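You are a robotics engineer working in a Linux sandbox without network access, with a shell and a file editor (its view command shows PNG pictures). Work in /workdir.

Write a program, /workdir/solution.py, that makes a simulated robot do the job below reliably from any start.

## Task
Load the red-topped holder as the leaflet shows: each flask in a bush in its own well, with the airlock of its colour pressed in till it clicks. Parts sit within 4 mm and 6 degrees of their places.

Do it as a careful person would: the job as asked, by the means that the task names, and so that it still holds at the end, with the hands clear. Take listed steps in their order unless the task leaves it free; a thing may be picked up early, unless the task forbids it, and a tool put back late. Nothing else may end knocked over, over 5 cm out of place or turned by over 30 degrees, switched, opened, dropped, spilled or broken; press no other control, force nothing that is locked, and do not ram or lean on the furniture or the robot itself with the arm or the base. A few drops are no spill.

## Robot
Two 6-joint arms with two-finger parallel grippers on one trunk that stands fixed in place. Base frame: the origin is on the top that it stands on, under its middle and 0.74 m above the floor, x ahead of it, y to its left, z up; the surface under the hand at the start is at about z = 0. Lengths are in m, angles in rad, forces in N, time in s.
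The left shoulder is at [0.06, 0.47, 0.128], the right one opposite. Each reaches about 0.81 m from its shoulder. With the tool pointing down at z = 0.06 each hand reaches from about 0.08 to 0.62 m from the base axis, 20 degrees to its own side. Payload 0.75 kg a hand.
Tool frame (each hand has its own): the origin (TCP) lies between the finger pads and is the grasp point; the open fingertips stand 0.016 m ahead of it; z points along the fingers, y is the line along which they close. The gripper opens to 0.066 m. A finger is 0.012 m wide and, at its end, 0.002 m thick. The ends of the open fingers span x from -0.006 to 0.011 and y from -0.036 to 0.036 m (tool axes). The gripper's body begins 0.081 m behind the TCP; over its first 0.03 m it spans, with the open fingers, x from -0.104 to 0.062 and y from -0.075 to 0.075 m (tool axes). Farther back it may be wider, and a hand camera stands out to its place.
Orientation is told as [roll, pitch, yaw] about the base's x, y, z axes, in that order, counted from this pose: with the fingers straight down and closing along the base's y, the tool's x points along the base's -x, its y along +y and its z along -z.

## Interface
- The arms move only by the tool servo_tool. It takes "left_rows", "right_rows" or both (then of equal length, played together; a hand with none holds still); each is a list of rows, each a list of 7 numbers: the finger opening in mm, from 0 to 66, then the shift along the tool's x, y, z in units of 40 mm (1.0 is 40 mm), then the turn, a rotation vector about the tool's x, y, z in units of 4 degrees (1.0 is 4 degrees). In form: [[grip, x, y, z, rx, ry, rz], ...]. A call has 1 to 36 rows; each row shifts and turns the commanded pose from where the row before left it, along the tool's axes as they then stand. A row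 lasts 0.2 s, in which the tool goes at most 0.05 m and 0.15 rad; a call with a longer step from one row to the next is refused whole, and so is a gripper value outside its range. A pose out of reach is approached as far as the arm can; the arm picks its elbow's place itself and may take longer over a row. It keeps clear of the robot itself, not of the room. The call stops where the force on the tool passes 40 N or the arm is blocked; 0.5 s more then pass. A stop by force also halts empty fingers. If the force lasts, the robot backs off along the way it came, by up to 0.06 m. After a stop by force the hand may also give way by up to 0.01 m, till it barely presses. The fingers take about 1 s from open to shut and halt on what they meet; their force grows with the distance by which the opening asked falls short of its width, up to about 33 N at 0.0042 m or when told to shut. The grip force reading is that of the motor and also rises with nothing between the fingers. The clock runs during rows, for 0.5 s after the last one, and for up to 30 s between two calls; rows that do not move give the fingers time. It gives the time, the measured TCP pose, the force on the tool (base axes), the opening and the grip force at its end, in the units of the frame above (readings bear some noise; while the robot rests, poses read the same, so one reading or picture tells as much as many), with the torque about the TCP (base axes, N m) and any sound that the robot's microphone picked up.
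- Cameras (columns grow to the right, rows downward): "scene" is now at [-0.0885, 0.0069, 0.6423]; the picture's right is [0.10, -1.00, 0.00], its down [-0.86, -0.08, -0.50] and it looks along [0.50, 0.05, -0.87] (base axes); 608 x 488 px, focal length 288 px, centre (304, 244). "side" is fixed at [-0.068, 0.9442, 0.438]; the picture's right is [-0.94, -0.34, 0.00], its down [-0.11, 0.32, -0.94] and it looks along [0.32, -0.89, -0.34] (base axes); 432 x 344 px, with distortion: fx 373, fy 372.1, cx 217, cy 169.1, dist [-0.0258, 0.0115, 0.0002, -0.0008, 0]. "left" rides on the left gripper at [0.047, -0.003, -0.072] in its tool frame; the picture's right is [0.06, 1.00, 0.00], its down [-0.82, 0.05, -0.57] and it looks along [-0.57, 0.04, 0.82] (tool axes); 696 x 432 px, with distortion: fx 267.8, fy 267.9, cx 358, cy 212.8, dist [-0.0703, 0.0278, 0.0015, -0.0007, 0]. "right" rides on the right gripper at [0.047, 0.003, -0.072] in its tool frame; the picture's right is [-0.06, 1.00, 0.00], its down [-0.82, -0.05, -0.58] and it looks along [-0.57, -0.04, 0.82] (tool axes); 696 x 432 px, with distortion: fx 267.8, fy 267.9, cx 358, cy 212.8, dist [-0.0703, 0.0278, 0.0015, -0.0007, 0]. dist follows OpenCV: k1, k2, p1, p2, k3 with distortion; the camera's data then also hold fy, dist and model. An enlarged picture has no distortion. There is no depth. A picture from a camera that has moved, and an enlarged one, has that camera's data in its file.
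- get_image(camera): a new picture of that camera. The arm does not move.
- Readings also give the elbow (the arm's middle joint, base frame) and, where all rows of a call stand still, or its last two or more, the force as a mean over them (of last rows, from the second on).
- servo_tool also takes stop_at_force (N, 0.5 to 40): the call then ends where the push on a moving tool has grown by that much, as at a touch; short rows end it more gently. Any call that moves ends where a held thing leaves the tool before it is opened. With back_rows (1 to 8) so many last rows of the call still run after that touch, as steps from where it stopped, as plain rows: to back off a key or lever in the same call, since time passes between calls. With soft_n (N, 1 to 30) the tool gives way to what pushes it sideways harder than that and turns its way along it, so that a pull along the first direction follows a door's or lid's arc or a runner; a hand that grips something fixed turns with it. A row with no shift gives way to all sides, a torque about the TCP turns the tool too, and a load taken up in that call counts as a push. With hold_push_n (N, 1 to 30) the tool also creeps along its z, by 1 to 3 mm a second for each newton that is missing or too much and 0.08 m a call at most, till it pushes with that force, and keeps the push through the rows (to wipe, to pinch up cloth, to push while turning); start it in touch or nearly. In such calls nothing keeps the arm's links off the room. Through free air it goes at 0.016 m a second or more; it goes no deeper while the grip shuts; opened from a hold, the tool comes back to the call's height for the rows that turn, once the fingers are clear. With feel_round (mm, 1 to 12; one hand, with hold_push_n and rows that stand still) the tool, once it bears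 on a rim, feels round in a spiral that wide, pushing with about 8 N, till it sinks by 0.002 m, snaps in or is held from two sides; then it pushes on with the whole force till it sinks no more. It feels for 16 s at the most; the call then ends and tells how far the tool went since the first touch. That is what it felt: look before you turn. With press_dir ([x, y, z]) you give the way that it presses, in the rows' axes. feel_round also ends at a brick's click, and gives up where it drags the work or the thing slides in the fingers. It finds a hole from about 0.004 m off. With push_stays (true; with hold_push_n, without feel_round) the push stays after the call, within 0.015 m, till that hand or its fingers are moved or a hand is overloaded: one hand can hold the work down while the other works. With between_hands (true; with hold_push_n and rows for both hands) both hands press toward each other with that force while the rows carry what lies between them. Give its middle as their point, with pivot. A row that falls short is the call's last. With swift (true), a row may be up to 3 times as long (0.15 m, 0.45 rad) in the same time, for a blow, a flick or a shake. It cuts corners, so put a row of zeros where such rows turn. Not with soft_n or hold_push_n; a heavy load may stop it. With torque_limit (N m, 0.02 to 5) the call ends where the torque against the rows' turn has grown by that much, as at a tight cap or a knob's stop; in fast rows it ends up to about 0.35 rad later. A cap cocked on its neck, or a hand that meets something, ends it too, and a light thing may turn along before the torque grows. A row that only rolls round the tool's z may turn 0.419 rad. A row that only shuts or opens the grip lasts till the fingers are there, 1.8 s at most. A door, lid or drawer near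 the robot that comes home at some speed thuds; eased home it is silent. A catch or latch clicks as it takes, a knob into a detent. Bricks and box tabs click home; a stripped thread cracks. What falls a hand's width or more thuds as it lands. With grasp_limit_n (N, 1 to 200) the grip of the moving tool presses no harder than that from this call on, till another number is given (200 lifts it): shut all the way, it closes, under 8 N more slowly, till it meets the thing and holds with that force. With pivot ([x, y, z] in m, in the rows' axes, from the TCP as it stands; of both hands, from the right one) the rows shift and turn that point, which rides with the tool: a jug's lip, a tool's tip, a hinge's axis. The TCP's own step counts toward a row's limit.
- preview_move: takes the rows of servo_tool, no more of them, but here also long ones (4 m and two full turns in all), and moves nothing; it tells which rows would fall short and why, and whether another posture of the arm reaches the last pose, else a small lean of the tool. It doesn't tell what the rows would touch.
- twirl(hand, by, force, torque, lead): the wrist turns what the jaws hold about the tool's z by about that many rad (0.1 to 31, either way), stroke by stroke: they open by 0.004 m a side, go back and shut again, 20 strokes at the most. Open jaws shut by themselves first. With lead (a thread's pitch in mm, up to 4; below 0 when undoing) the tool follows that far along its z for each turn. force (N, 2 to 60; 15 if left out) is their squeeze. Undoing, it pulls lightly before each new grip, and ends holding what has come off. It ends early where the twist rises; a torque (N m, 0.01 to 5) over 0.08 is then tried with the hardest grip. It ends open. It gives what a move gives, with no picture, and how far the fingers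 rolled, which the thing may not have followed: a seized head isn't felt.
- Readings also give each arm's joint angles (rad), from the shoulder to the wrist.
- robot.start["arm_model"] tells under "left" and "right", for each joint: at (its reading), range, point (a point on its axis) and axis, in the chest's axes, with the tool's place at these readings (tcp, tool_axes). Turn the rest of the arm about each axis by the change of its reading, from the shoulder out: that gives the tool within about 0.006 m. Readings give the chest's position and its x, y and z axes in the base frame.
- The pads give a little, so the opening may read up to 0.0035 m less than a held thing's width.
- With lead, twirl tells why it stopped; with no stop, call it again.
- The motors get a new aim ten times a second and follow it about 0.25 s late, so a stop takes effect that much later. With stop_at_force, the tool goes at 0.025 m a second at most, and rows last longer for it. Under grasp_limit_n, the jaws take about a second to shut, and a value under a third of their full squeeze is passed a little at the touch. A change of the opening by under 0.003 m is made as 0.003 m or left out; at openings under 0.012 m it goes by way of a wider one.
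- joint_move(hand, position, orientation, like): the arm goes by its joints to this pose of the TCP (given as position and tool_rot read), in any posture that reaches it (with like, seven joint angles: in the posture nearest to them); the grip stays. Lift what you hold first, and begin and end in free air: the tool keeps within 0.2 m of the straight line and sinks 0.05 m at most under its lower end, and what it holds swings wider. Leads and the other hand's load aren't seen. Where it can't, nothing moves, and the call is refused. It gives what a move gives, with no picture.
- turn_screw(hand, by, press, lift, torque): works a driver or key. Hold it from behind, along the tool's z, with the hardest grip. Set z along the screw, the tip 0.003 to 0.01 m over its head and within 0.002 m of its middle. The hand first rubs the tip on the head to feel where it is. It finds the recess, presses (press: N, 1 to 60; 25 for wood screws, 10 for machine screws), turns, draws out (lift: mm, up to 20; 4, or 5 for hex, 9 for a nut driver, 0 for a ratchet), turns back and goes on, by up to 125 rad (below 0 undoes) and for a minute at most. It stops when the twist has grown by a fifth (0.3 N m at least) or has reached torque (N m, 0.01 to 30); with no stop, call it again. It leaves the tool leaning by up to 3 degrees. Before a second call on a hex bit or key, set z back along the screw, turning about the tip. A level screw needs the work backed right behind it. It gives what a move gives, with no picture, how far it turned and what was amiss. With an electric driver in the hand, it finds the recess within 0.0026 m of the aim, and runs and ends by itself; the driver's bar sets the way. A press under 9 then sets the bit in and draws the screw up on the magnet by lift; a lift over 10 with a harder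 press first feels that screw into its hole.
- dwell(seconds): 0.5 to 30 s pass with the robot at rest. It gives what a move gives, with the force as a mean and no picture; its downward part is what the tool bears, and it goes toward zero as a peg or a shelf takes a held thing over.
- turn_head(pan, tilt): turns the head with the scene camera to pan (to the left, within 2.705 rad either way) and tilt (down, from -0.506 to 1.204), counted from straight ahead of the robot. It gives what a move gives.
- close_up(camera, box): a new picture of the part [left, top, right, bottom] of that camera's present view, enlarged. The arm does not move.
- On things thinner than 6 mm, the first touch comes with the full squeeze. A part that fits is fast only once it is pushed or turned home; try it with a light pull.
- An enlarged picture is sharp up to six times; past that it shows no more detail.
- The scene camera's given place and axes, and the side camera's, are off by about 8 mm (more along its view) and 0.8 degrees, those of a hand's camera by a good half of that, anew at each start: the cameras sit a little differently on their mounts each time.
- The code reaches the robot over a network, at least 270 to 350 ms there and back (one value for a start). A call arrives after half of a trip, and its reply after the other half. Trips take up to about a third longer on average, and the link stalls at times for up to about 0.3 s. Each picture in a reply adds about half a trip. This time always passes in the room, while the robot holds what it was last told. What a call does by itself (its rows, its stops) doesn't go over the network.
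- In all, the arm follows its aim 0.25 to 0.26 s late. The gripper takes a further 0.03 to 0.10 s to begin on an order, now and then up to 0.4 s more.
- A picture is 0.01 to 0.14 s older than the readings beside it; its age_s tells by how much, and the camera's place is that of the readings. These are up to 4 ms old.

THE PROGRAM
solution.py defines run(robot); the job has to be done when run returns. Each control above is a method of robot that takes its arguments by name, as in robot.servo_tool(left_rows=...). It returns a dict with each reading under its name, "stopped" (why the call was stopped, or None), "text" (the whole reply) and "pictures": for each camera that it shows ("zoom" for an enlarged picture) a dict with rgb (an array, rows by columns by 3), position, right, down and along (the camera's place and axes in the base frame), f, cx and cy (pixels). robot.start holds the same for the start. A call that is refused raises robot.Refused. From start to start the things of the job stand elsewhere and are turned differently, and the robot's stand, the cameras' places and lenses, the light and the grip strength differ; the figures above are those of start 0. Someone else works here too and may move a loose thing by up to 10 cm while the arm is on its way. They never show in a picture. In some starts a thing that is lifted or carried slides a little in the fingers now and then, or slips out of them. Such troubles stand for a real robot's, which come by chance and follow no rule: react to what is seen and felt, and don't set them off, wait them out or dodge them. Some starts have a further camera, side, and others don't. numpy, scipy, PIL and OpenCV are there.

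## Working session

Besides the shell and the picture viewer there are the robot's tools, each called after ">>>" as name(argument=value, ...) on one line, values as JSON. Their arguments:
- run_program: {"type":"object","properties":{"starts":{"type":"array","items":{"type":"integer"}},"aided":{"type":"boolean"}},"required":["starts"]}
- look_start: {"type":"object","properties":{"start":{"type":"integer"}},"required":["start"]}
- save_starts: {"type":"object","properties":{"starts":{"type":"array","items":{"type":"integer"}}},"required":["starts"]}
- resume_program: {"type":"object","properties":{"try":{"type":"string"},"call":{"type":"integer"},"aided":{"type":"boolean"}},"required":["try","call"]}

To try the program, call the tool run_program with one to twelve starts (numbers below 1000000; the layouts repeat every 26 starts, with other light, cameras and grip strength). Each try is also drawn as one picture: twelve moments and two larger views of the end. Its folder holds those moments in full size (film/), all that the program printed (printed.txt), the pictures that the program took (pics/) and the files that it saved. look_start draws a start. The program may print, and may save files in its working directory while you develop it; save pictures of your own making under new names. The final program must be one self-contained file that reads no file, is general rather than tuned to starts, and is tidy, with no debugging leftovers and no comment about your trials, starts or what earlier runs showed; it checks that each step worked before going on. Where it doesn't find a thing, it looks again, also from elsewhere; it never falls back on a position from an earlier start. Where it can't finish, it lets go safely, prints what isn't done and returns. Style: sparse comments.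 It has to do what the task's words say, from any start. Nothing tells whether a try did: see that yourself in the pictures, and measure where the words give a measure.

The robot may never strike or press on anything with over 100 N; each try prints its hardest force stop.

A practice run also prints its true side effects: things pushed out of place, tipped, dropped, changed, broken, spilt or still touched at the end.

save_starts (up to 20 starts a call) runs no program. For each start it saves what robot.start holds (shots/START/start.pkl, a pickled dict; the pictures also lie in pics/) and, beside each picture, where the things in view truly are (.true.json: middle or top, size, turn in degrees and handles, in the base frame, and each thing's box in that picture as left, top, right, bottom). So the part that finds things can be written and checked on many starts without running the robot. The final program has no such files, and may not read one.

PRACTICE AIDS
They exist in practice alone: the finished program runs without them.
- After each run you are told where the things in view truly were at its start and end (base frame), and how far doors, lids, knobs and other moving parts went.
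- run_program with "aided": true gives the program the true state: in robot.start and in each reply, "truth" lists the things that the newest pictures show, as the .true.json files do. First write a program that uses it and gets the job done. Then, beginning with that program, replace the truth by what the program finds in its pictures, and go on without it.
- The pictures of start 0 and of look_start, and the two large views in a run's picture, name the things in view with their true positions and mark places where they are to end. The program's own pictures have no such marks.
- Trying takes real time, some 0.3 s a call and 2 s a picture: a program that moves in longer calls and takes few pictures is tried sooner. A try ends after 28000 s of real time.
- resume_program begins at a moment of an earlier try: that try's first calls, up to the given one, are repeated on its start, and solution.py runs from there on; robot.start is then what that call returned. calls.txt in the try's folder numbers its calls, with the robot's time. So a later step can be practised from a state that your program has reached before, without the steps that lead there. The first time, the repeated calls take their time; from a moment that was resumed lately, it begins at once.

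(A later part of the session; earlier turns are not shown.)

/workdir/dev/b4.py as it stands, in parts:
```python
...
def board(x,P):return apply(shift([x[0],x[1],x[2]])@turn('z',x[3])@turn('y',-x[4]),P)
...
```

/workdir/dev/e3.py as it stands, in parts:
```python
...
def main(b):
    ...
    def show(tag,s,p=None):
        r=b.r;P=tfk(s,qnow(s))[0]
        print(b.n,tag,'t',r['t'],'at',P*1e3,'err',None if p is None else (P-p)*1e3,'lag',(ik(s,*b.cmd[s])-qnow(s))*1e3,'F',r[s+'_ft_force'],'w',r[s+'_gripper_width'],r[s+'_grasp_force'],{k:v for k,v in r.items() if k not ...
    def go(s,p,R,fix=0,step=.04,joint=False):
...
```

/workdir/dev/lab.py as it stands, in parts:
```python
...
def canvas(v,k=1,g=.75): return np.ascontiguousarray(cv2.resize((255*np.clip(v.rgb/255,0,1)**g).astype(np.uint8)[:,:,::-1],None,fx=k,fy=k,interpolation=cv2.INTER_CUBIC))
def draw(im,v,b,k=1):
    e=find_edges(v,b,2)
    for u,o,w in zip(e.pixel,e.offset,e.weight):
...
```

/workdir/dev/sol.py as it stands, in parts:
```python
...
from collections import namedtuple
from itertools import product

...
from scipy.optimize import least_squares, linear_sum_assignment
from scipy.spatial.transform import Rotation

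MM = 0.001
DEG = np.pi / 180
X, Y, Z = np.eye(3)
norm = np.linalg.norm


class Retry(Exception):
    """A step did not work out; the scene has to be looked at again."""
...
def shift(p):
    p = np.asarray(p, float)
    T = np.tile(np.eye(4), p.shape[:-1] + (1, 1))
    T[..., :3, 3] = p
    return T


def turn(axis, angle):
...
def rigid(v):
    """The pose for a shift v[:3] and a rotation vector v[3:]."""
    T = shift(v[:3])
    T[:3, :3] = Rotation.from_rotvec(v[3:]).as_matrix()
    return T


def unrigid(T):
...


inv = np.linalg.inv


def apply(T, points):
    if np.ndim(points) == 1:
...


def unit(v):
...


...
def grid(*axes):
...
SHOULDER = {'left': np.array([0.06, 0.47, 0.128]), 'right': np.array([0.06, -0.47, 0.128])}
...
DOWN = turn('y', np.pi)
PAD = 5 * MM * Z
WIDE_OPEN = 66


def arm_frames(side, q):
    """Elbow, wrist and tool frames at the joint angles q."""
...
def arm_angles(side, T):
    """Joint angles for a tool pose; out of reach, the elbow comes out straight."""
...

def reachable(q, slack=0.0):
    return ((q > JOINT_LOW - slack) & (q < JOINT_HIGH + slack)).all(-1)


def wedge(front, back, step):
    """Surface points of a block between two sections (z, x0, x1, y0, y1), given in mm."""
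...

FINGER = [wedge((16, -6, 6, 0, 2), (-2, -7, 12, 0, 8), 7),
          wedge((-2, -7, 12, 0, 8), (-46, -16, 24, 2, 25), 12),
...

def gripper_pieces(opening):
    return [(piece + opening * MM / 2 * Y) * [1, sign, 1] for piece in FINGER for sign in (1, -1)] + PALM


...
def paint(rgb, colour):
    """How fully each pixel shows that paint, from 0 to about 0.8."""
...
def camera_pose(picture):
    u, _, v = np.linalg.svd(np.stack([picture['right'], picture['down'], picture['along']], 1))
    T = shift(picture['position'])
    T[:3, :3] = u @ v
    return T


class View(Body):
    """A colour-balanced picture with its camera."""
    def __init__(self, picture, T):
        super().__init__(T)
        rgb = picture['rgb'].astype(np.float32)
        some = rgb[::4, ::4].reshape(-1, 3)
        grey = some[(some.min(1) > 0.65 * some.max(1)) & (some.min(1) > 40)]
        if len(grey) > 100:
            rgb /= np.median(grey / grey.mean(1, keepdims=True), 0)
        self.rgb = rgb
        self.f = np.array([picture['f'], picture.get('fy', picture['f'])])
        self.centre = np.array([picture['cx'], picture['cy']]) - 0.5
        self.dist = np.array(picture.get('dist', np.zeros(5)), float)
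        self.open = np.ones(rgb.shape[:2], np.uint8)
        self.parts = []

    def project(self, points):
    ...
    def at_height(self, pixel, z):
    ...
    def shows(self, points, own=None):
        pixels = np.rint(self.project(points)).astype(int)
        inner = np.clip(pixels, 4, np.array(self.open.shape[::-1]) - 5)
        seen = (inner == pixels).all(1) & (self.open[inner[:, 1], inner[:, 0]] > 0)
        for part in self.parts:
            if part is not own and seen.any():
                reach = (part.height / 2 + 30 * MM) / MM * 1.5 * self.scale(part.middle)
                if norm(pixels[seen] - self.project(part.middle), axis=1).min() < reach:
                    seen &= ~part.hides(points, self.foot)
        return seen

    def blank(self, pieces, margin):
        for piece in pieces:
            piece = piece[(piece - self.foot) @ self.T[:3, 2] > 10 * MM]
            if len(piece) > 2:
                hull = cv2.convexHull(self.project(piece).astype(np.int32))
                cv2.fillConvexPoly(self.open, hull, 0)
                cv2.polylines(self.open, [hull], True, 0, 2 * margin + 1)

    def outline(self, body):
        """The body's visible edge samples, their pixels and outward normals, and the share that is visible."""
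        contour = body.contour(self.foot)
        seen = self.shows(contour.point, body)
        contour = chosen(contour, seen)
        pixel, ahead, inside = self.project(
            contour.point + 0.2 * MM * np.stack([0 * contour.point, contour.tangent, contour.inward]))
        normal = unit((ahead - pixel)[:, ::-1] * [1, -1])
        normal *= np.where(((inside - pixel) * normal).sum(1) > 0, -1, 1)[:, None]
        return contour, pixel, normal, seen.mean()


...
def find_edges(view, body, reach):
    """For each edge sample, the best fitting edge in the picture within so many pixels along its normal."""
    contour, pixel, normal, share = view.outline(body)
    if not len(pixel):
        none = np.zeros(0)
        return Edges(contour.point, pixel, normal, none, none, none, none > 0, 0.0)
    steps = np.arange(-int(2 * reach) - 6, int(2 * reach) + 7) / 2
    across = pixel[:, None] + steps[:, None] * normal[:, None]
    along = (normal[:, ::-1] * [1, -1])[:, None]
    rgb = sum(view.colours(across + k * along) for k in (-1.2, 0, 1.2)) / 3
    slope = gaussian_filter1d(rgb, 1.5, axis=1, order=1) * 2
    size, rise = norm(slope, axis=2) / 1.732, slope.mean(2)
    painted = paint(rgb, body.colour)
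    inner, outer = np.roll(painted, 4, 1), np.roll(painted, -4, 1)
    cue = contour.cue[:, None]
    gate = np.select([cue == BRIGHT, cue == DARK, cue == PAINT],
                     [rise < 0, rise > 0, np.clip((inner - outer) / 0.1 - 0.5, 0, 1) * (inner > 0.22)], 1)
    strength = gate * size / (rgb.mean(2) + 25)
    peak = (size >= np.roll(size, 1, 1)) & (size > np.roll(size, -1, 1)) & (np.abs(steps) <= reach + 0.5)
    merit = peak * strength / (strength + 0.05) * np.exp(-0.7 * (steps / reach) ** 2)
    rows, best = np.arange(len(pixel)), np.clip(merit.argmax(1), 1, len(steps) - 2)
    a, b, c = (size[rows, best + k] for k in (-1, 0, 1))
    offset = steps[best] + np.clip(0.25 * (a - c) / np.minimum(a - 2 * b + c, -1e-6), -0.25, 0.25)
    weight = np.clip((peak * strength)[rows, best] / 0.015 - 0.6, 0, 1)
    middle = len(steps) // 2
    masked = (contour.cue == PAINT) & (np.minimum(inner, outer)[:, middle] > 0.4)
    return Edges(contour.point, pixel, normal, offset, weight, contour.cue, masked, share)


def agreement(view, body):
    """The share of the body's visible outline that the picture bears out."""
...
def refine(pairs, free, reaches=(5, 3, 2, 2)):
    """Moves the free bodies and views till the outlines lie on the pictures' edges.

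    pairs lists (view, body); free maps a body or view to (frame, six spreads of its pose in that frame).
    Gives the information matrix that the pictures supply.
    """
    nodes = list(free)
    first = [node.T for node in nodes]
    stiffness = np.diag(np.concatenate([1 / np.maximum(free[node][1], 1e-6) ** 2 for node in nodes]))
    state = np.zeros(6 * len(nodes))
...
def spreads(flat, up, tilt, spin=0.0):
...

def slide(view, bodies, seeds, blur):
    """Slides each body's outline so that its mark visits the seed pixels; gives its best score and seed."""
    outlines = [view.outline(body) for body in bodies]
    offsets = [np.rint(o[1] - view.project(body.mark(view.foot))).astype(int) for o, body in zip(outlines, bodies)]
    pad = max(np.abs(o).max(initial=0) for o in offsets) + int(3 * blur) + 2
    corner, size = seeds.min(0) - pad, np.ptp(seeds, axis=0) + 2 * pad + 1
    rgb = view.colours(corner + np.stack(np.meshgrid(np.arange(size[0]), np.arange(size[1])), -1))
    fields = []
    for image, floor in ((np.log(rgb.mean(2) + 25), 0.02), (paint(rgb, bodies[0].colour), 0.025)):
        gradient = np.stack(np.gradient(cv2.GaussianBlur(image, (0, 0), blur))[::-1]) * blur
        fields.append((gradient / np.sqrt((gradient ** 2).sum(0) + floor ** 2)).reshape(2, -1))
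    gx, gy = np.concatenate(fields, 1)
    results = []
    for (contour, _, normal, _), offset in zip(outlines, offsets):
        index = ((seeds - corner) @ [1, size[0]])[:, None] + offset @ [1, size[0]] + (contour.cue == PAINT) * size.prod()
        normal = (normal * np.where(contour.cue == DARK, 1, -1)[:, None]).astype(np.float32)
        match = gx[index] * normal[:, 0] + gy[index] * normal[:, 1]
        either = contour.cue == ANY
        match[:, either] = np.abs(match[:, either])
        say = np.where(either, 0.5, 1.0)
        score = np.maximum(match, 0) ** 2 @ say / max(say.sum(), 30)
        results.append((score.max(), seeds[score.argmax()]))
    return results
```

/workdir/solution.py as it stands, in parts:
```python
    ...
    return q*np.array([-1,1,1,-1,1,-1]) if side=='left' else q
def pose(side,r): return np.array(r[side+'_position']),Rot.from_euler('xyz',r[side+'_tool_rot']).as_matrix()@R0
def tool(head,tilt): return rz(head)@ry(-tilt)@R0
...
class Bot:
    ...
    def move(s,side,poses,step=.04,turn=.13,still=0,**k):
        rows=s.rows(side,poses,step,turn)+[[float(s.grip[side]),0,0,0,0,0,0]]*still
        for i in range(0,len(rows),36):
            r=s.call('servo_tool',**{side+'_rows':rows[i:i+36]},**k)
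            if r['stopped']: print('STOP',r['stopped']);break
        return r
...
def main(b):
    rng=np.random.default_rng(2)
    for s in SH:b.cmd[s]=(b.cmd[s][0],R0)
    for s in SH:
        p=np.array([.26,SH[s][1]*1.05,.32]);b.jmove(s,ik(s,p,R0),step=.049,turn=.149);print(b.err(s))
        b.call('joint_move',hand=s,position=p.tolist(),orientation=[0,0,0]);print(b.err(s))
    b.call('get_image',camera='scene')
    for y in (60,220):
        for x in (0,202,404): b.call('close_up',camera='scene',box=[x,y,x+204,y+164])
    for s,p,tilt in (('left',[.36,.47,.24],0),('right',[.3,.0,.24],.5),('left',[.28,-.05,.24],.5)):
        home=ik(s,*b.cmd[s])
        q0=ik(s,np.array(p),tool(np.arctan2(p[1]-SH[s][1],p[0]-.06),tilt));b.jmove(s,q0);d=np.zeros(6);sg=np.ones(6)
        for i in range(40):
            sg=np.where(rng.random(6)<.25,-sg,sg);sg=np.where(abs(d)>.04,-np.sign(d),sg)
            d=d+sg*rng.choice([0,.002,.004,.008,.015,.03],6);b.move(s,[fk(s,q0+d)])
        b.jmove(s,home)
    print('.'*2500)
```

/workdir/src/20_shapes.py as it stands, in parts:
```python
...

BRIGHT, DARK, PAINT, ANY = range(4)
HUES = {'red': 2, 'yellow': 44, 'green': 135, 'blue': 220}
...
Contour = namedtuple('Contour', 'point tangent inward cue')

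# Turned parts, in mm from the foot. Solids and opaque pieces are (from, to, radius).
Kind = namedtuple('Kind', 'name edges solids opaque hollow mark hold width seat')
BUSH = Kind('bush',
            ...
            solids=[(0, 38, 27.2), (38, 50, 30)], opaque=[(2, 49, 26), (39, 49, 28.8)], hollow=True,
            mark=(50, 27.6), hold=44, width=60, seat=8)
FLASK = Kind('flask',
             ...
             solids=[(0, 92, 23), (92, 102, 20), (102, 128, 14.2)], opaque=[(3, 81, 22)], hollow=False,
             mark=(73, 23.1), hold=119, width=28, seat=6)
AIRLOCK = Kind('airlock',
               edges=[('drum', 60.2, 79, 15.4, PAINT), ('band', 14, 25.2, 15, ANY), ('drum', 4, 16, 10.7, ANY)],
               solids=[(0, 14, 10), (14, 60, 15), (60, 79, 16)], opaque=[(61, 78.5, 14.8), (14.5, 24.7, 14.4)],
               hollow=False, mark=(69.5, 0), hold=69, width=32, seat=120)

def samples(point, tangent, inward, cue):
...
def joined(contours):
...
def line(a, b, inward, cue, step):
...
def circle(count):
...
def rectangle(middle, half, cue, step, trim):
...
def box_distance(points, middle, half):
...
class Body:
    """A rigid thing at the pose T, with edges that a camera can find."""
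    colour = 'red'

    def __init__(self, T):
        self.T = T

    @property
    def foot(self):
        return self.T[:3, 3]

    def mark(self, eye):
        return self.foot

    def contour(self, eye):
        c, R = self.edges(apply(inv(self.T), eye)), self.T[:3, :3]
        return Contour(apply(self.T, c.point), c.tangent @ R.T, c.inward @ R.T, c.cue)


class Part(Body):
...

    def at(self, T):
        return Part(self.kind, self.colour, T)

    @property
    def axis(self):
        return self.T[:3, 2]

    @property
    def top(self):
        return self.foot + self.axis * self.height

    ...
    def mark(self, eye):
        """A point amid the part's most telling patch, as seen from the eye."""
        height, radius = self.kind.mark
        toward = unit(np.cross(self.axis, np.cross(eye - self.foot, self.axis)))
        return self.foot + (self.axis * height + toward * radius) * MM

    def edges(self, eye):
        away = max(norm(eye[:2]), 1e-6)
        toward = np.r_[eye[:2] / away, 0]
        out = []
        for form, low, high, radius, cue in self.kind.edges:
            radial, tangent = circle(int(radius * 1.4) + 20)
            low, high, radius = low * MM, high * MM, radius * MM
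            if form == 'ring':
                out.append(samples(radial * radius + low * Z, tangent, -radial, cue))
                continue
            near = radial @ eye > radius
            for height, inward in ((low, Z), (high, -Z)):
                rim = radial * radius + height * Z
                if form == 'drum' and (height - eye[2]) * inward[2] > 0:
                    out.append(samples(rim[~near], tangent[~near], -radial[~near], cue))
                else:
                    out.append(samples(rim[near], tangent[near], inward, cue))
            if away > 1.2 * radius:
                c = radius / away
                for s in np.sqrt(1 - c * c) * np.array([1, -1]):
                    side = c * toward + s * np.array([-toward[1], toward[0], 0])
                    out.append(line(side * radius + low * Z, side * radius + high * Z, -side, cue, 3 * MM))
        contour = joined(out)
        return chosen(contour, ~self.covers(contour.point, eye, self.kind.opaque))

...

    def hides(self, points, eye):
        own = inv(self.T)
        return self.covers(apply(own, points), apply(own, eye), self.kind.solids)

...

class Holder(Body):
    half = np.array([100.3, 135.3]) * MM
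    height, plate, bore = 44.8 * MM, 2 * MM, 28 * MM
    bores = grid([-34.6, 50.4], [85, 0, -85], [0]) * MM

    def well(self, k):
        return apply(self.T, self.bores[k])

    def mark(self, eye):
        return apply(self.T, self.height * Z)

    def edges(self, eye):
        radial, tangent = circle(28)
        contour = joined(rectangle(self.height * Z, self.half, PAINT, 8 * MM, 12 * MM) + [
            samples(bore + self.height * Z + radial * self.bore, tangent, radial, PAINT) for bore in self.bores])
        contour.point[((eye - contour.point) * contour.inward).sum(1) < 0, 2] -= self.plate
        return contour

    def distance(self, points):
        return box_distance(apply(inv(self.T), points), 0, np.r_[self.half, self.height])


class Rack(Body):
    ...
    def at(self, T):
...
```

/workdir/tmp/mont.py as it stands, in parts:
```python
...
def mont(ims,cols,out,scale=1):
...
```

```bash
cd /workdir && python3 - <<'EOF'
s=open('src/10_geometry.py').read()
s=s.replace("from scipy.spatial.transform import Rotation","from scipy.sparse import csr_matrix\nfrom scipy.sparse.csgraph import dijkstra\nfrom scipy.spatial import cKDTree\nfrom scipy.spatial.transform import Rotation")
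s=s.replace("norm = np.linalg.norm\n","norm, inv = np.linalg.norm, np.linalg.inv\n").replace("inv = np.linalg.inv\n\n\n","")
s=s.replace('''    T = shift(v[:3])
    T[:3, :3] = Rotation.from_rotvec(v[3:]).as_matrix()''','''    T = shift(v[..., :3])
    T[..., :3, :3] = Rotation.from_rotvec(v[..., 3:]).as_matrix()''')
s=s.replace("PAD = 5 * MM * Z","PAD = np.array([3, 0, 5]) * MM")
s=s.replace("WIDE_OPEN = 66\n","WIDE_OPEN = 66\nSTIFFNESS = np.array([43, 265, 227, 78, 37, 10.4])\n")
s=s.replace('''def reachable(''','''def torques(side, q, force):
    """Joint torques of the arm's own weight, and of a downward force at the pads."""
    elbow, wrist, tool = arm_frames(side, q)
    s, e, w = SHOULDER[side], elbow[:3, 3], wrist[:3, 3]
    axes = np.array([Z, elbow[:3, 1], elbow[:3, 1], elbow[:3, 2], wrist[:3, 1], tool[:3, 2]])

    def moment(point, newtons, last_joint):
        return (np.cross(point - [s, s, e, w, w, w], -newtons * Z) * axes).sum(1) * (np.arange(6) <= last_joint)

    links = [(s + 0.7 * (e - s), 7.7, 1), (e + 0.62 * (w - e), 7.2, 2), (apply(tool, -0.02 * X - 0.1 * Z), 7.0, 5)]
    return sum(moment(*link) for link in links), moment(apply(tool, PAD), force, 5)


def reachable(''')
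a=s.index('FINGER = [');b=s.index('def gripper_pieces')
s=s[:a]+'''FINGER = [wedge((16, -3, 9, 0, 2), (-2, -5, 12, 0, 9), 7),
          wedge((-2, -5, 12, 0, 9), (-46, -13, 20, 0, 28), 13),
          wedge((-46, -13, 26, 0, 30), (-81, -20, 28, 0, 30), 20)]
PALM = [wedge((-81, -30, 30, -75, 75), (-115, -30, 30, -75, 75), 21),
        wedge((-66, 38, 68, -14, 14), (-98, 30, 68, -14, 14), 17),
        wedge((-88, -106, -58, -23, 23), (-135, -106, -30, -23, 23), 26),
        wedge((-115, -35, 30, -30, 30), (-215, -35, 35, -35, 35), 40)]
FOREARM_SKIN = wedge((0, -30, 30, -32, 32), (320, -30, 30, -32, 32), 50)


'''+s[b:]
open('src/10_geometry.py','w').write(s)

s=open('src/20_shapes.py').read()
s=s.replace("BRIGHT, DARK, PAINT, ANY = range(4)","BRIGHT, DARK, BLACK, PAINT, ANY = range(5)")
s=s.replace("'name edges solids opaque hollow mark hold width seat'","'name edges solids opaque hollow mark hold width weight entry seat'")
s=s.replace("hold=44, width=60, seat=8","hold=48, width=58, weight=0.3, entry=45, seat=8").replace("hold=119, width=28, seat=6","hold=120, width=28, weight=2.0, entry=58, seat=6").replace("hold=69, width=32, seat=120","hold=70, width=31, weight=0.2, entry=134, seat=120")
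s=s.replace("# Turned parts, in mm from the foot. Solids and opaque pieces are (from, to, radius).","# Turned parts, in mm from the foot. Solids and opaque pieces are (from, to, radius).\n# Entry and seat are the foot's heights over the table where it goes in and where it rests.")
s=s.replace("('band', 14, 25.2, 15, ANY), ('drum', 4, 16, 10.7, ANY)]","('sides', 27, 58, 13.5, ANY),\n                      ('band', 14, 25.2, 15, ANY), ('drum', 4, 16, 10.7, ANY)]")
s=s.replace("for height, inward in ((low, Z), (high, -Z)):","for height, inward in () if form == 'sides' else ((low, Z), (high, -Z)):")
s=s.replace('''    def mark(self, eye):
        return self.foot

''','''    def at(self, T):
        twin = copy(self)
        twin.T = T
        return twin

    def mark(self, eye):
        """A point amid its most telling patch, as seen from the eye."""
        return apply(self.T, self.patch)

''').replace('''    colour = 'red'

''','''    colour, lowest = None, 0.0

''').replace('''    def at(self, T):
        return Part(self.kind, self.colour, T)

''','').replace('''        """A point amid the part's most telling patch, as seen from the eye."""
''','')
s=s[:s.index('class Holder(Body)')]+'''class Block(Body):
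    """A screwed-down block with round holes: the holder or one of the white racks. Sizes in mm."""

    def __init__(self, colour, half, height, rows, columns, bore):
        super().__init__(np.eye(4))
        self.colour, self.half, self.height, self.bore = colour, np.array(half) * MM, height * MM, bore * MM
        self.bores = grid(rows, columns, [0]) * MM
        self.patch = self.height * Z

    def well(self, k):
        return apply(self.T, self.bores[k])

    def edges(self, eye):
        radial, tangent = circle(int(self.bore / MM) + 4)
        cue = PAINT if self.colour else BRIGHT
        contour = joined(rectangle(self.patch, self.half, cue, 7 * MM, 10 * MM) + [
            samples(bore + self.patch + radial * self.bore, tangent, radial, cue) for bore in self.bores])
        if self.colour:
            contour.point[((eye - contour.point) * contour.inward).sum(1) < 0, 2] -= 2 * MM
        return contour

    def distance(self, points):
        return box_distance(apply(inv(self.T), points), 0, np.r_[self.half, self.height])

    def level(self, points, margin=0.0):
        """The height of its top, of a hole's floor or of the table beside it."""
        flat = apply(inv(self.T), points)[..., :2]
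        in_hole = norm(flat[..., None, :] - self.bores[:, :2], axis=-1).min(-1) < self.bore - margin
        return (np.abs(flat) < self.half).all(-1) * np.where(in_hole, 6 * MM, self.height)

    def hides(self, points, eye):
        share = (self.height - points[:, 2:]) / (eye[2] - points[:, 2:])
        return (share[:, 0] > 0) & (self.level(points + share * (eye - points)) == self.height)


HOLDER = Block('red', (100.3, 135.3), 44.8, (-34.6, 50.4), (85, 0, -85), 28)
RACKS = [Block(None, (77, 77), 30, (-39.8, 39.8), (-39.8, 39.8), 24.3),
         Block(None, (52.7, 52.7), 22, (-31, 31), (-31, 31), 11)]
WELL_NAMES = ['A1', 'B1', 'C1', 'A2', 'B2', 'C2']


class Leaflet(Body):
    """The leaning board. Places on its sheet are given in mm up and to the left."""
    colour = 'red'
    sheet = shift(5 * MM * Z) @ turn('y', -60 * DEG)
    plan = np.array([45, -100.7, 0]) * MM
    discs = plan + grid([-11.8, 17.3], [29.1, 0, -29.1], [0]) * MM
    icons = np.array([(259, -90.5, 0), (259, -191.5, 0), (171, 111.5, 0), (171, 10.5, 0)]) * MM
    patch = apply(sheet, plan + np.array([3, 14.5, 0]) * MM)

    def edges(self, eye):
        half = np.array([150, 210]) * MM
        rules = [line(np.array([up, -201, 0]) * MM, np.array([up, 201, 0]) * MM, X, ANY, 16 * MM)
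                 for up in (94.5, 182.3, 269.3)]
        c = joined(rectangle(self.plan, np.array([34.2, 46.3]) * MM, PAINT, 3 * MM, 3 * MM) + rules
                   + rectangle(half[0] * X, half, BRIGHT, 14 * MM, 5 * MM))
        R = self.sheet[:3, :3]
        return Contour(apply(self.sheet, c.point), c.tangent @ R.T, c.inward @ R.T, c.cue)

    def distance(self, points):
        return box_distance(apply(inv(self.T @ self.sheet), points), [0.145, 0, -0.15], [0.157, 0.212, 0.15])

    def corners(self):
        return apply(self.T @ self.sheet, grid([0, 0.3], [-0.21, 0.21], [0]))


class Silhouette(Body):
    """A black piece of the robot, outlined by straight edges. The first corner is a point inside it."""

    def __init__(self, corners, step):
        super().__init__(np.eye(4))
        self.patch = corners[1:].mean(0)
        self.lines = joined(line(a, b, unit(corners[0] - (a + b) / 2), BLACK, step)
                            for a, b in zip(corners[1:], corners[2:]))

    def edges(self, eye):
        return self.lines


FOOT_PLATES = [Silhouette((np.array([(0, 0, 5), (102, 36, 9), (102, -42, 9), (101.6, -42, 1.2), (42, -101.6, 1.2),
                                     (-42, -101.6, 1.2), (-86, -57.6, 1.2)]) + [60, 470, 0]) * [1, sign, 1] * MM, 4 * MM)
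               for sign in (1, -1)]
FINGERTIPS = [Silhouette(np.array([(3, 39, -6), (13.5, 46, -10.5), (10.7, 39, 5), (8.6, 33, 15.7), (-2.4, 33, 16.3),
                                   (-7.5, 33, -18)]) * [1, sign, 1] * MM, MM) for sign in (1, -1)]
POST = Part(AIRLOCK._replace(name='post', solids=[(0, 14, 58), (14, 70, 48), (70, 620, 32)]), None, turn('y', -0.1))
PEDESTALS = [Part(AIRLOCK._replace(name='pedestal', solids=[(0, 16, 108), (16, 80, 68), (80, 155, 50)]), None,
                  shift(shoulder * [1, 1, 0])) for shoulder in SHOULDER.values()]
'''
open('src/20_shapes.py','w').write(s)
s=open('src/10_geometry.py').read().replace("from itertools import product","from copy import copy\nfrom itertools import product");open('src/10_geometry.py','w').write(s)

s=open('src/30_vision.py').read()
s=s.replace("        self.parts = []\n","        self.things, self.paints, self.fields = [], {}, {}\n")
a=s.index("        for part in self.parts:");b=s.index("    def blank")
s=s[:a]+'''        for thing in self.things if seen.any() else ():
            if thing is not own and thing.may_hide(points, self.foot):
                seen &= ~thing.hides(points, self.foot)
        return seen

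    def painted(self, colour):
        if colour not in self.paints:
            self.paints[colour] = paint(self.rgb, colour)
        return self.paints[colour]

    def field(self, colour, blur):
        """The direction in which brightness, or a paint, grows at each pixel, fading where it is flat."""
        if (colour, blur) not in self.fields:
            image = self.painted(colour) if colour else np.log(self.rgb.mean(2) + 25)
            dy, dx = np.gradient(cv2.GaussianBlur(image, (0, 0), blur) * blur)
            self.fields[colour, blur] = (np.stack([dx, dy]) / np.sqrt(dx * dx + dy * dy + 0.022 ** 2)).reshape(2, -1)
        return self.fields[colour, blur]

    def region(self, pieces, margin=0):
        """The pixels that these convex sets of points cover."""
        mask = np.zeros(self.open.shape, np.uint8)
        for piece in pieces:
            piece = piece[(piece - self.foot) @ self.T[:3, 2] > 10 * MM]
            if len(piece) > 2:
                hull = cv2.convexHull(self.project(piece).astype(np.int32))
                cv2.fillConvexPoly(mask, hull, 1)
                cv2.polylines(mask, [hull], True, 1, 2 * margin + 1)
        return mask > 0

'''+s[s.index("    def outline"):]
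s=s.replace("np.ones(rgb.shape[:2], np.uint8)","np.ones(rgb.shape[:2], bool)").replace("(self.open[inner[:, 1], inner[:, 0]] > 0)","self.open[inner[:, 1], inner[:, 0]]")
s=s.replace('''    cue = contour.cue[:, None]
    gate = np.select([cue == BRIGHT, cue == DARK, cue == PAINT],
                     [rise < 0, rise > 0, np.clip((inner - outer) / 0.1 - 0.5, 0, 1) * (inner > 0.22)], 1)
    strength = gate * size / (rgb.mean(2) + 25)''','''    cue, light = contour.cue[:, None], rgb.mean(2)
    gate = np.select([cue == BRIGHT, cue == DARK, cue == BLACK, cue == PAINT],
                     [rise < 0, rise > 0, rise > 0.6 * np.abs(rise.max(1, keepdims=True)),
                      np.clip((inner - outer) / 0.1 - 0.5, 0, 1) * (inner > 0.22)], 1)
    strength = gate * size / (light + 25)''')
s=s[:s.index("def slide(")]+'''def slide(view, body, seeds, blur):
    """Slides the body's outline so that its mark visits the seed pixels; gives the best score and its seed."""
    contour, pixel, normal, _ = view.outline(body)
    stride = [1, view.open.shape[1]]
    offset = np.rint(pixel - view.project(body.mark(view.foot))).astype(int) @ stride
    normal = (normal * np.where(np.isin(contour.cue, (DARK, BLACK)), 1, -1)[:, None]).astype(np.float32)
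    say = np.where(contour.cue == ANY, 0.5, 1).astype(np.float32)
    score = np.zeros(len(seeds))
    for colour, some in ((None, contour.cue != PAINT), (body.colour, contour.cue == PAINT)):
        dx, dy = view.field(colour, blur).take((seeds @ stride)[:, None] + offset[some], axis=1, mode='clip')
        match = dx * normal[some, 0] + dy * normal[some, 1]
        score += (match * ((match > 0) | (contour.cue[some] == ANY))) ** 2 @ say[some]
    return score.max() / max(say.sum(), 40), seeds[score.argmax()]


def around(pixel, span):
    return np.rint(pixel).astype(int) + grid(*[np.arange(-(span // 2), span // 2 + 1, dtype=int) * 2] * 2)


def register(view, bodies, span, spread):
    """Corrects the view's pose on bodies whose places are known and that show within span pixels of them."""
    first, marks = view.T, np.array([body.mark(view.foot) for body in bodies])

    def misfit(x, pixels):
        view.T = first @ rigid(x * spread)
        return np.r_[(view.project(marks) - pixels).ravel(), x]

    for reach, blur in ((span, 3.0), (span // 4, 1.6)):
        pixels = [slide(view, body, around(pixel, reach), blur)[1] for body, pixel in zip(bodies, view.project(marks))]
        misfit(least_squares(misfit, np.zeros(6), args=(pixels,)).x, pixels)
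    return refine([(view, body) for body in bodies], {view: (view.T, spread)}, (9, 6, 4, 3, 2))


def set_down(view, body, pixel, level):
    """The body moved, without turning, till it rests on that level with its mark at the pixel."""
    body = body.at(shift((level - body.lowest) * Z) @ body.T)
    for _ in range(3):
        mark = body.mark(view.foot)
        body.T = shift(view.at_height(pixel, mark[2]) - mark) @ body.T
    return body


def hunt(view, shapes, mask, blur, count):
    """The likeliest places of these shapes on the table, with their marks within the mask."""
    seeds = np.argwhere((mask & view.open)[::2, ::2])[:, ::-1] * 2
    tiles = seeds // 64 @ [1, 1000]
    found = []
    for tile in np.unique(tiles):
        group = seeds[tiles == tile]
        for shape in shapes if len(group) > 3 else ():
            found.append((*slide(view, set_down(view, shape, group.mean(0), 0), group, blur), shape))
    found.sort(key=lambda entry: -entry[0])
    return [set_down(view, shape, seed, 0) for score, seed, shape in found[:count] if score > 0.15]
'''
open('src/30_vision.py','w').write(s)
s=open('src/20_shapes.py').read()
s=s.replace('''    def hides(self, points, eye):
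        own =''','''    def may_hide(self, points, eye):
        return norm(np.cross(self.middle - eye, unit(points[::4] - eye)), axis=1).min() < self.height / 2 + 25 * MM

    def hides(self, points, eye):
        own =''').replace('''    def hides(self, points, eye):
        share =''','''    def may_hide(self, points, eye):
        return points[:, 2].min() < self.height - 4 * MM and norm(points[0] - self.foot) < 0.35

    def hides(self, points, eye):
        share =''')
open('src/20_shapes.py','w').write(s)
EOF
cat > src/50_arm.py <<'EOF'


# ---------------------------------------------------------------- the robot

class Link:
    """The connection to the robot, with its latest readings and what it has heard."""

    def __init__(self, robot):
        self.robot, self.reading, self.sounds = robot, dict(robot.start), ''

    def call(self, name, **arguments):
        try:
            reply = getattr(self.robot, name)(**arguments)
        except self.robot.Refused as refusal:
            raise Retry(f'{name} was refused: {refusal}') from None
        self.reading.update(reply)
        self.sounds += str(reply.get('heard') or '')
        return reply

    def overview(self, pan):
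        """The scene camera's picture, three times enlarged, pieced together from close-ups."""
        if norm(np.subtract(self.reading['head pan, tilt'], (pan, 0.95))) > 0.03:
            self.call('turn_head', pan=pan, tilt=0.95)
        whole = self.robot.start['pictures']['scene']
        height, width = whole['rgb'].shape[:2]
        mosaic = dict(rgb=np.zeros((3 * height, 3 * width, 3), np.uint8), **{k: 3 * whole[k] for k in ('f', 'cx', 'cy')})
        w, h = width // 3 + 4, height // 3 + 3
        for left, top in product((0, (width - w) // 2, width - w), (height // 5, height // 5 + h - 4)):
            tile = self.call('close_up', camera='scene', box=[left, top, left + w, top + h])['pictures']['zoom']
            k = mosaic['f'] / tile['f']
            warp = np.c_[k * np.eye(2), [mosaic[c] - 0.5 - k * (tile[c] - 0.5) for c in ('cx', 'cy')]]
            cv2.warpAffine(tile['rgb'], warp, (3 * width, 3 * height), mosaic['rgb'], cv2.INTER_CUBIC,
                           cv2.BORDER_TRANSPARENT)
        view = View(mosaic, camera_pose(tile))
        view.open[:3 * (height // 5 + 3)] = view.open[3 * (top + h - 3):] = False
        return view


class Arm:
    """One arm. Joint angles are those of the readings; poses are true ones, by the fitted errors."""
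    error_spread = np.r_[0.03, 0.03, 0.03, 0.06, 0.04, 0.05, spreads(3, 2, 0.2, 0.2), spreads(1.5, 1.5, 0.5, 0.5)]

    def __init__(self, link, side):
        self.link, self.side, self.shoulder = link, side, SHOULDER[side]
        self.rest = shift([0.26, 1.05 * self.shoulder[1], 0.32]) @ DOWN
        self.error, self.sightings = np.zeros(18), []
        self.opening, self.load, self.eye = WIDE_OPEN, None, None
        self.command = self.read
        self.way, self.sag, self.stick = np.zeros((3, 6))

    def sense(self, name):
        return np.array(self.link.reading[f'{self.side}_{name}'])

    @property
    def read(self):
        return rigid(np.r_[self.sense('position'), Rotation.from_euler('xyz', self.sense('tool_rot')).as_rotvec()]) @ DOWN

    @property
    def q(self):
        return arm_angles(self.side, self.read)

    @property
    def tool(self):
        return self.pose(self.q)

    @property
    def held(self):
        return self.load.at(self.tool @ self.load.T)

    @property
    def stand(self):
        return shift(self.shoulder) @ rigid(self.error[6:12]) @ shift(-self.shoulder)

    def pose(self, q):
        return self.stand @ arm_frames(self.side, q + self.error[:6])[2] @ rigid(self.error[12:])

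    def angles(self, T):
        return arm_angles(self.side, inv(self.stand) @ T @ inv(rigid(self.error[12:]))) - self.error[:6]

    def skin(self, T, opening):
        """Surface points of the fingers, the palm and the forearm at these tool poses."""
        forearm = self.stand @ arm_frames(self.side, self.angles(T) + self.error[:6])[0]
        pieces = gripper_pieces(opening)
        return [apply(T, np.vstack(pieces[:6])), apply(T, np.vstack(pieces[6:])), apply(forearm, FOREARM_SKIN)]

    # Seeing

    def picture(self):
        return self.link.call('get_image', camera=self.side)['pictures'][self.side]

    def find_fingers(self):
        """Finds how the camera sits on the hand, from the open fingertips."""
        picture = self.picture()
        eye = View(picture, inv(self.read) @ camera_pose(picture))
        register(eye, FINGERTIPS, 64, spreads(6, 6, 0.1, 0.5))
        eye.quality = min(agreement(eye, tip) for tip in FINGERTIPS)
        trace('fingers', self.side, eye.quality, eye.foot / MM)  #D
        if self.eye is None or eye.quality > self.eye.quality:
            self.eye = eye

    def look(self):
        view = View(self.picture(), self.tool @ self.eye.T)
        fingers = gripper_pieces(self.sense('gripper_width') / MM)[:6]
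        view.open = ~view.region([apply(self.tool, piece) for piece in fingers], 3)
        return view

    def learn(self, camera, information):
        """Refits the arm's errors with one more measured pose of its camera."""
        doubt = inv(information / 4 + np.diag(spreads(30, 30, 8, 8) ** -2)) + np.diag(spreads(0.5, 0.5, 0.1, 0.1) ** 2)
        self.sightings.append((self.q, inv(camera), np.linalg.cholesky(inv(doubt)).T))
        q, seen, weight = map(np.array, zip(*self.sightings))

        def misfit(x):
            self.error = x * self.error_spread
            return np.r_[(weight @ unrigid(seen @ self.pose(q) @ self.eye.T)[..., None]).ravel(), x]

        misfit(least_squares(misfit, self.error / self.error_spread, loss='soft_l1', f_scale=3).x)

    # Moving

    def lead(self, q, push):
        """How far the command has to lie from q to outweigh friction and load, and to push down."""
        weight, pushing = torques(self.side, q, push - (self.load.kind.weight if self.load else 0))
        friction = (np.array([3, 11, 7, 3, 4.5, 3]) + [0, 1.35, 0, 0, 0, 0] * np.abs(weight)) / 1000
        droop = np.array([0, 3.3, 2, 0, 0, 0]) / 1000 * weight
        return self.sag - droop + self.way * (friction + self.stick) + pushing / STIFFNESS

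    def play(self, poses):
        """Commands these poses row by row."""
        rows = []
        for T in poses:
            step = unrigid(inv(self.command) @ T)
            count = int(max(norm(step[:3]) / 0.049, norm(step[3:]) / 0.148)) + 1
            stages = rigid(np.outer(np.arange(count + 1) / count, step))
            rows += list(unrigid(inv(stages[:-1]) @ stages[1:]) / np.repeat([40 * MM, 4 * DEG], 3))
            self.command = T
        for batch in np.array_split(np.c_[np.full(len(rows), self.opening), rows], -(-len(rows) // 36)):
            stopped = self.link.call('servo_tool', **{f'{self.side}_rows': batch.tolist()})['stopped']
            if stopped:
                self.way = np.zeros(6)
                self.command = arm_frames(self.side, self.q + self.lead(self.q, 0))[2]
                raise Retry(f'the {self.side} arm stopped: {stopped}')

    def follow(self, path, push=0.0, free=True):
        """Goes through these joint angles; in free air it learns from where it comes to rest."""
        start = anchor = self.q
        commands = []
        for q in path:
            dragged = np.clip(anchor, q - 0.0007, q + 0.0007)
            self.way, anchor = np.where(dragged != anchor, np.sign(dragged - anchor), self.way), dragged
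            commands.append(q + self.lead(q, push))
        self.play(arm_frames(self.side, np.array(commands + commands[-1:]))[2])
        moved(self, path, push, free, start)  #D
        if free:
            short = np.clip(path[-1] - self.q, -0.012, 0.012)
            share = 0.4 * (np.abs(path[-1] - start).max() < 0.03)
            self.sag = np.clip(self.sag + (0.9 - share) * short, -0.03, 0.03)
            self.stick = np.clip(0.9 * self.stick + share * self.way * short, -0.002, 0.008)

    def paced(self, path, stride):
        """The path cut into rows no longer than the stride, easing in and out."""
        steps = unrigid(inv(self.pose(path[:-1])) @ self.pose(path[1:]))
        length = np.maximum(norm(steps[:, :3], axis=1), norm(steps[:, 3:], axis=1) / 3) + 1e-9
        gone = np.cumsum(length) - length / 2
        stride = np.minimum(stride, np.minimum(8 * MM + 0.8 * gone, 4 * MM + 0.6 * (length.sum() - gone)))
        clock = np.r_[0, np.cumsum(length / stride)]
        ticks = np.linspace(0, clock[-1], int(clock[-1]) + 2)[1:]
        return np.stack([np.interp(ticks, clock, joint) for joint in path.T], 1)

    def glide(self, T, stride=20 * MM, free=True):
        """Goes straight to the pose T."""
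        path = self.angles(self.tool @ rigid(np.outer(np.linspace(0, 1, 30), unrigid(inv(self.tool) @ T))))
        if not reachable(path[-1], 0.07):
            raise Retry(f'the {self.side} arm does not reach that far')
        self.follow(self.paced(path, stride), free=free)

    def settle(self, T, point, tolerance):
        """Nudges the joints till that point of the tool frame is where T puts it."""
        for _ in range(4):
            if norm((apply(self.tool, point) - apply(T, point)) * [1, 1, 0.4]) < tolerance:
                return
            self.follow([self.angles(T)])

    def grip(self, opening):
        self.opening = opening
        self.link.call('servo_tool', **{f'{self.side}_rows': [[opening, 0, 0, 0, 0, 0, 0]] * 2})

    def holds(self, kind):
        return self.opening == 0 and abs(self.sense('gripper_width') / MM - kind.width) < 5

    def reset(self):
        """Goes to the resting pose by the joints, after which the commanded pose is known exactly."""
        self.link.call('joint_move', hand=self.side, position=self.rest[:3, 3].tolist(), orientation=[0, 0, 0])
        self.command = self.rest
        self.way, self.sag, self.stick = np.zeros((3, 6))
EOF
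cat > build.sh <<'EOF'
#!/bin/bash
cd /workdir; cat src/*.py dev/wrap.py > dev/sol.py
if [ "$1" = final ]; then cat src/*.py | grep -v '#D$' > solution.py; elif [ "$1" = dev ]; then cat dev/sol.py $2 > solution.py; fi
EOF
cat > dev/wrap.py <<'EOF'

import pickle,time,traceback
np.set_printoptions(precision=1,suppress=True,linewidth=220)
LOG=[];MOVES=[];STATE={}
def trace(*a):
    print('[%d %.0f]'%(len(LOG)-1,STATE.get('t',0)),*['%.2f'%x if isinstance(x,(float,np.floating)) else x for x in a])
def moved(arm,path,push,free,start):
    MOVES.append(dict(n=len(LOG)-1,side=arm.side,path=np.array(path),start=start,q=arm.q,cmd=arm_angles(arm.side,arm.command),way=arm.way,sag=arm.sag,stick=arm.stick,push=push,free=free,load=arm.load.kind.name if arm.load else None,err=(arm.tool-arm.pose(path[-1]))[:3,3],F=arm.sense('ft_force')))
def truly(part):
    c=[t for t in STATE.get('truth') or [] if part.kind.name in t['name'] and (part.colour or '') in t['name'].split()+['']]
    if not c or part.T is None:return ''
    t=min(c,key=lambda t:norm(t['centre']-part.middle));return 'TRUE-off %s tilt %s'%((part.middle-t['centre'])/MM,t['tilt'])
class Spy:
    def __init__(s,r):
        s.r=r;s.start=r.start;s.Refused=r.Refused;s.note('start',{},r.start)
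    def note(s,name,k,r):
        STATE.update({a:r[a] for a in('t','truth') if r.get(a) is not None})
        if r.get('stopped') or r.get('heard'):trace('   !!',name,r.get('stopped'),r.get('heard'))
        LOG.append((name,k,dict(r,text='',pictures={c:{a:b for a,b in p.items() if a!='rgb'} for c,p in (r.get('pictures') or {}).items()})))
    def __getattr__(s,name):
        def f(**k):
            try:r=getattr(s.r,name)(**k)
            except s.Refused as e:LOG.append((name,k,str(e)));raise
            s.note(name,k,r);return r
        return f
main=globals().get('run')
def run(robot):
    t0=time.process_time();w0=time.time()
    try:main(Spy(robot))
    except Exception:traceback.print_exc(file=__import__('sys').stdout)
    finally:
        pickle.dump((LOG,MOVES),open('log.pkl','wb'));trace('cpu',time.process_time()-t0,'wall',time.time()-w0);print('.'*2500)
EOF
cat > dev/x1.py <<'EOF'
def main(robot):
    link=Link(robot);arms=[Arm(link,s) for s in SHOULDER]
    for a in arms:a.reset()
    link.overview(0.0)
    for a in arms:a.find_fingers()
EOF
./build.sh dev dev/x1.py; python3 - <<'EOF'
import sys;sys.path.insert(0,'/workdir/dev')
from lab import *
class F:
    Refused=KeyError
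    def __init__(s,n):s.start=pickle.load(open(f'/workdir/shots/{n}/start.pkl','rb'))
    def get_image(s,camera):return s.start
sol.trace=lambda *a:0
Q=[];out=[]
for n in range(40):
    for side in SHOULDER:
        a=Arm(Link(F(n)),side);a.find_fingers();p=a.picture();Q.append([a.eye.quality*100,*unrigid(inv(inv(a.read)@camera_pose(p))@a.eye.T)*1e3])
        v=a.look();im=canvas(a.eye);im[~v.open]+=np.array([40,0,0],np.uint8)
        for t in FINGERTIPS:draw(im,a.eye,t)
        out.append(im)
Q=np.array(Q);print(np.sort(Q[:,0]).round(),Q.mean(0),Q.std(0))
o=np.argsort(Q[:,0]);mont([out[i] for i in o[[0,1,2,40]]],2,'/workdir/tmp/a.png')
EOF
```

```text
[ 85.  86.  86.  86.  88.  88.  89.  89.  91.  91.  91.  91.  92.  92.  92.  93.  93.  93.  93.  94.  95.  95.  95.  95.  96.  96.  96.  96.  96.  96.  97.  97.  97.  97.  97.  97.  97.  97.  97.
  99.  99.  99.  99.  99.  99.  99.  99. 100. 100. 100. 100. 100. 100. 100. 100. 100. 100. 100. 100. 100. 100. 100. 100. 100. 100. 100. 100. 100. 100. 100. 100. 100. 100. 100. 100. 100. 100. 100.
 100. 100.] [96.53 -0.43 -0.27  1.03 -0.18 -0.02 -0.08] [4.2  3.07 2.67 5.66 0.37 0.67 5.43]
```

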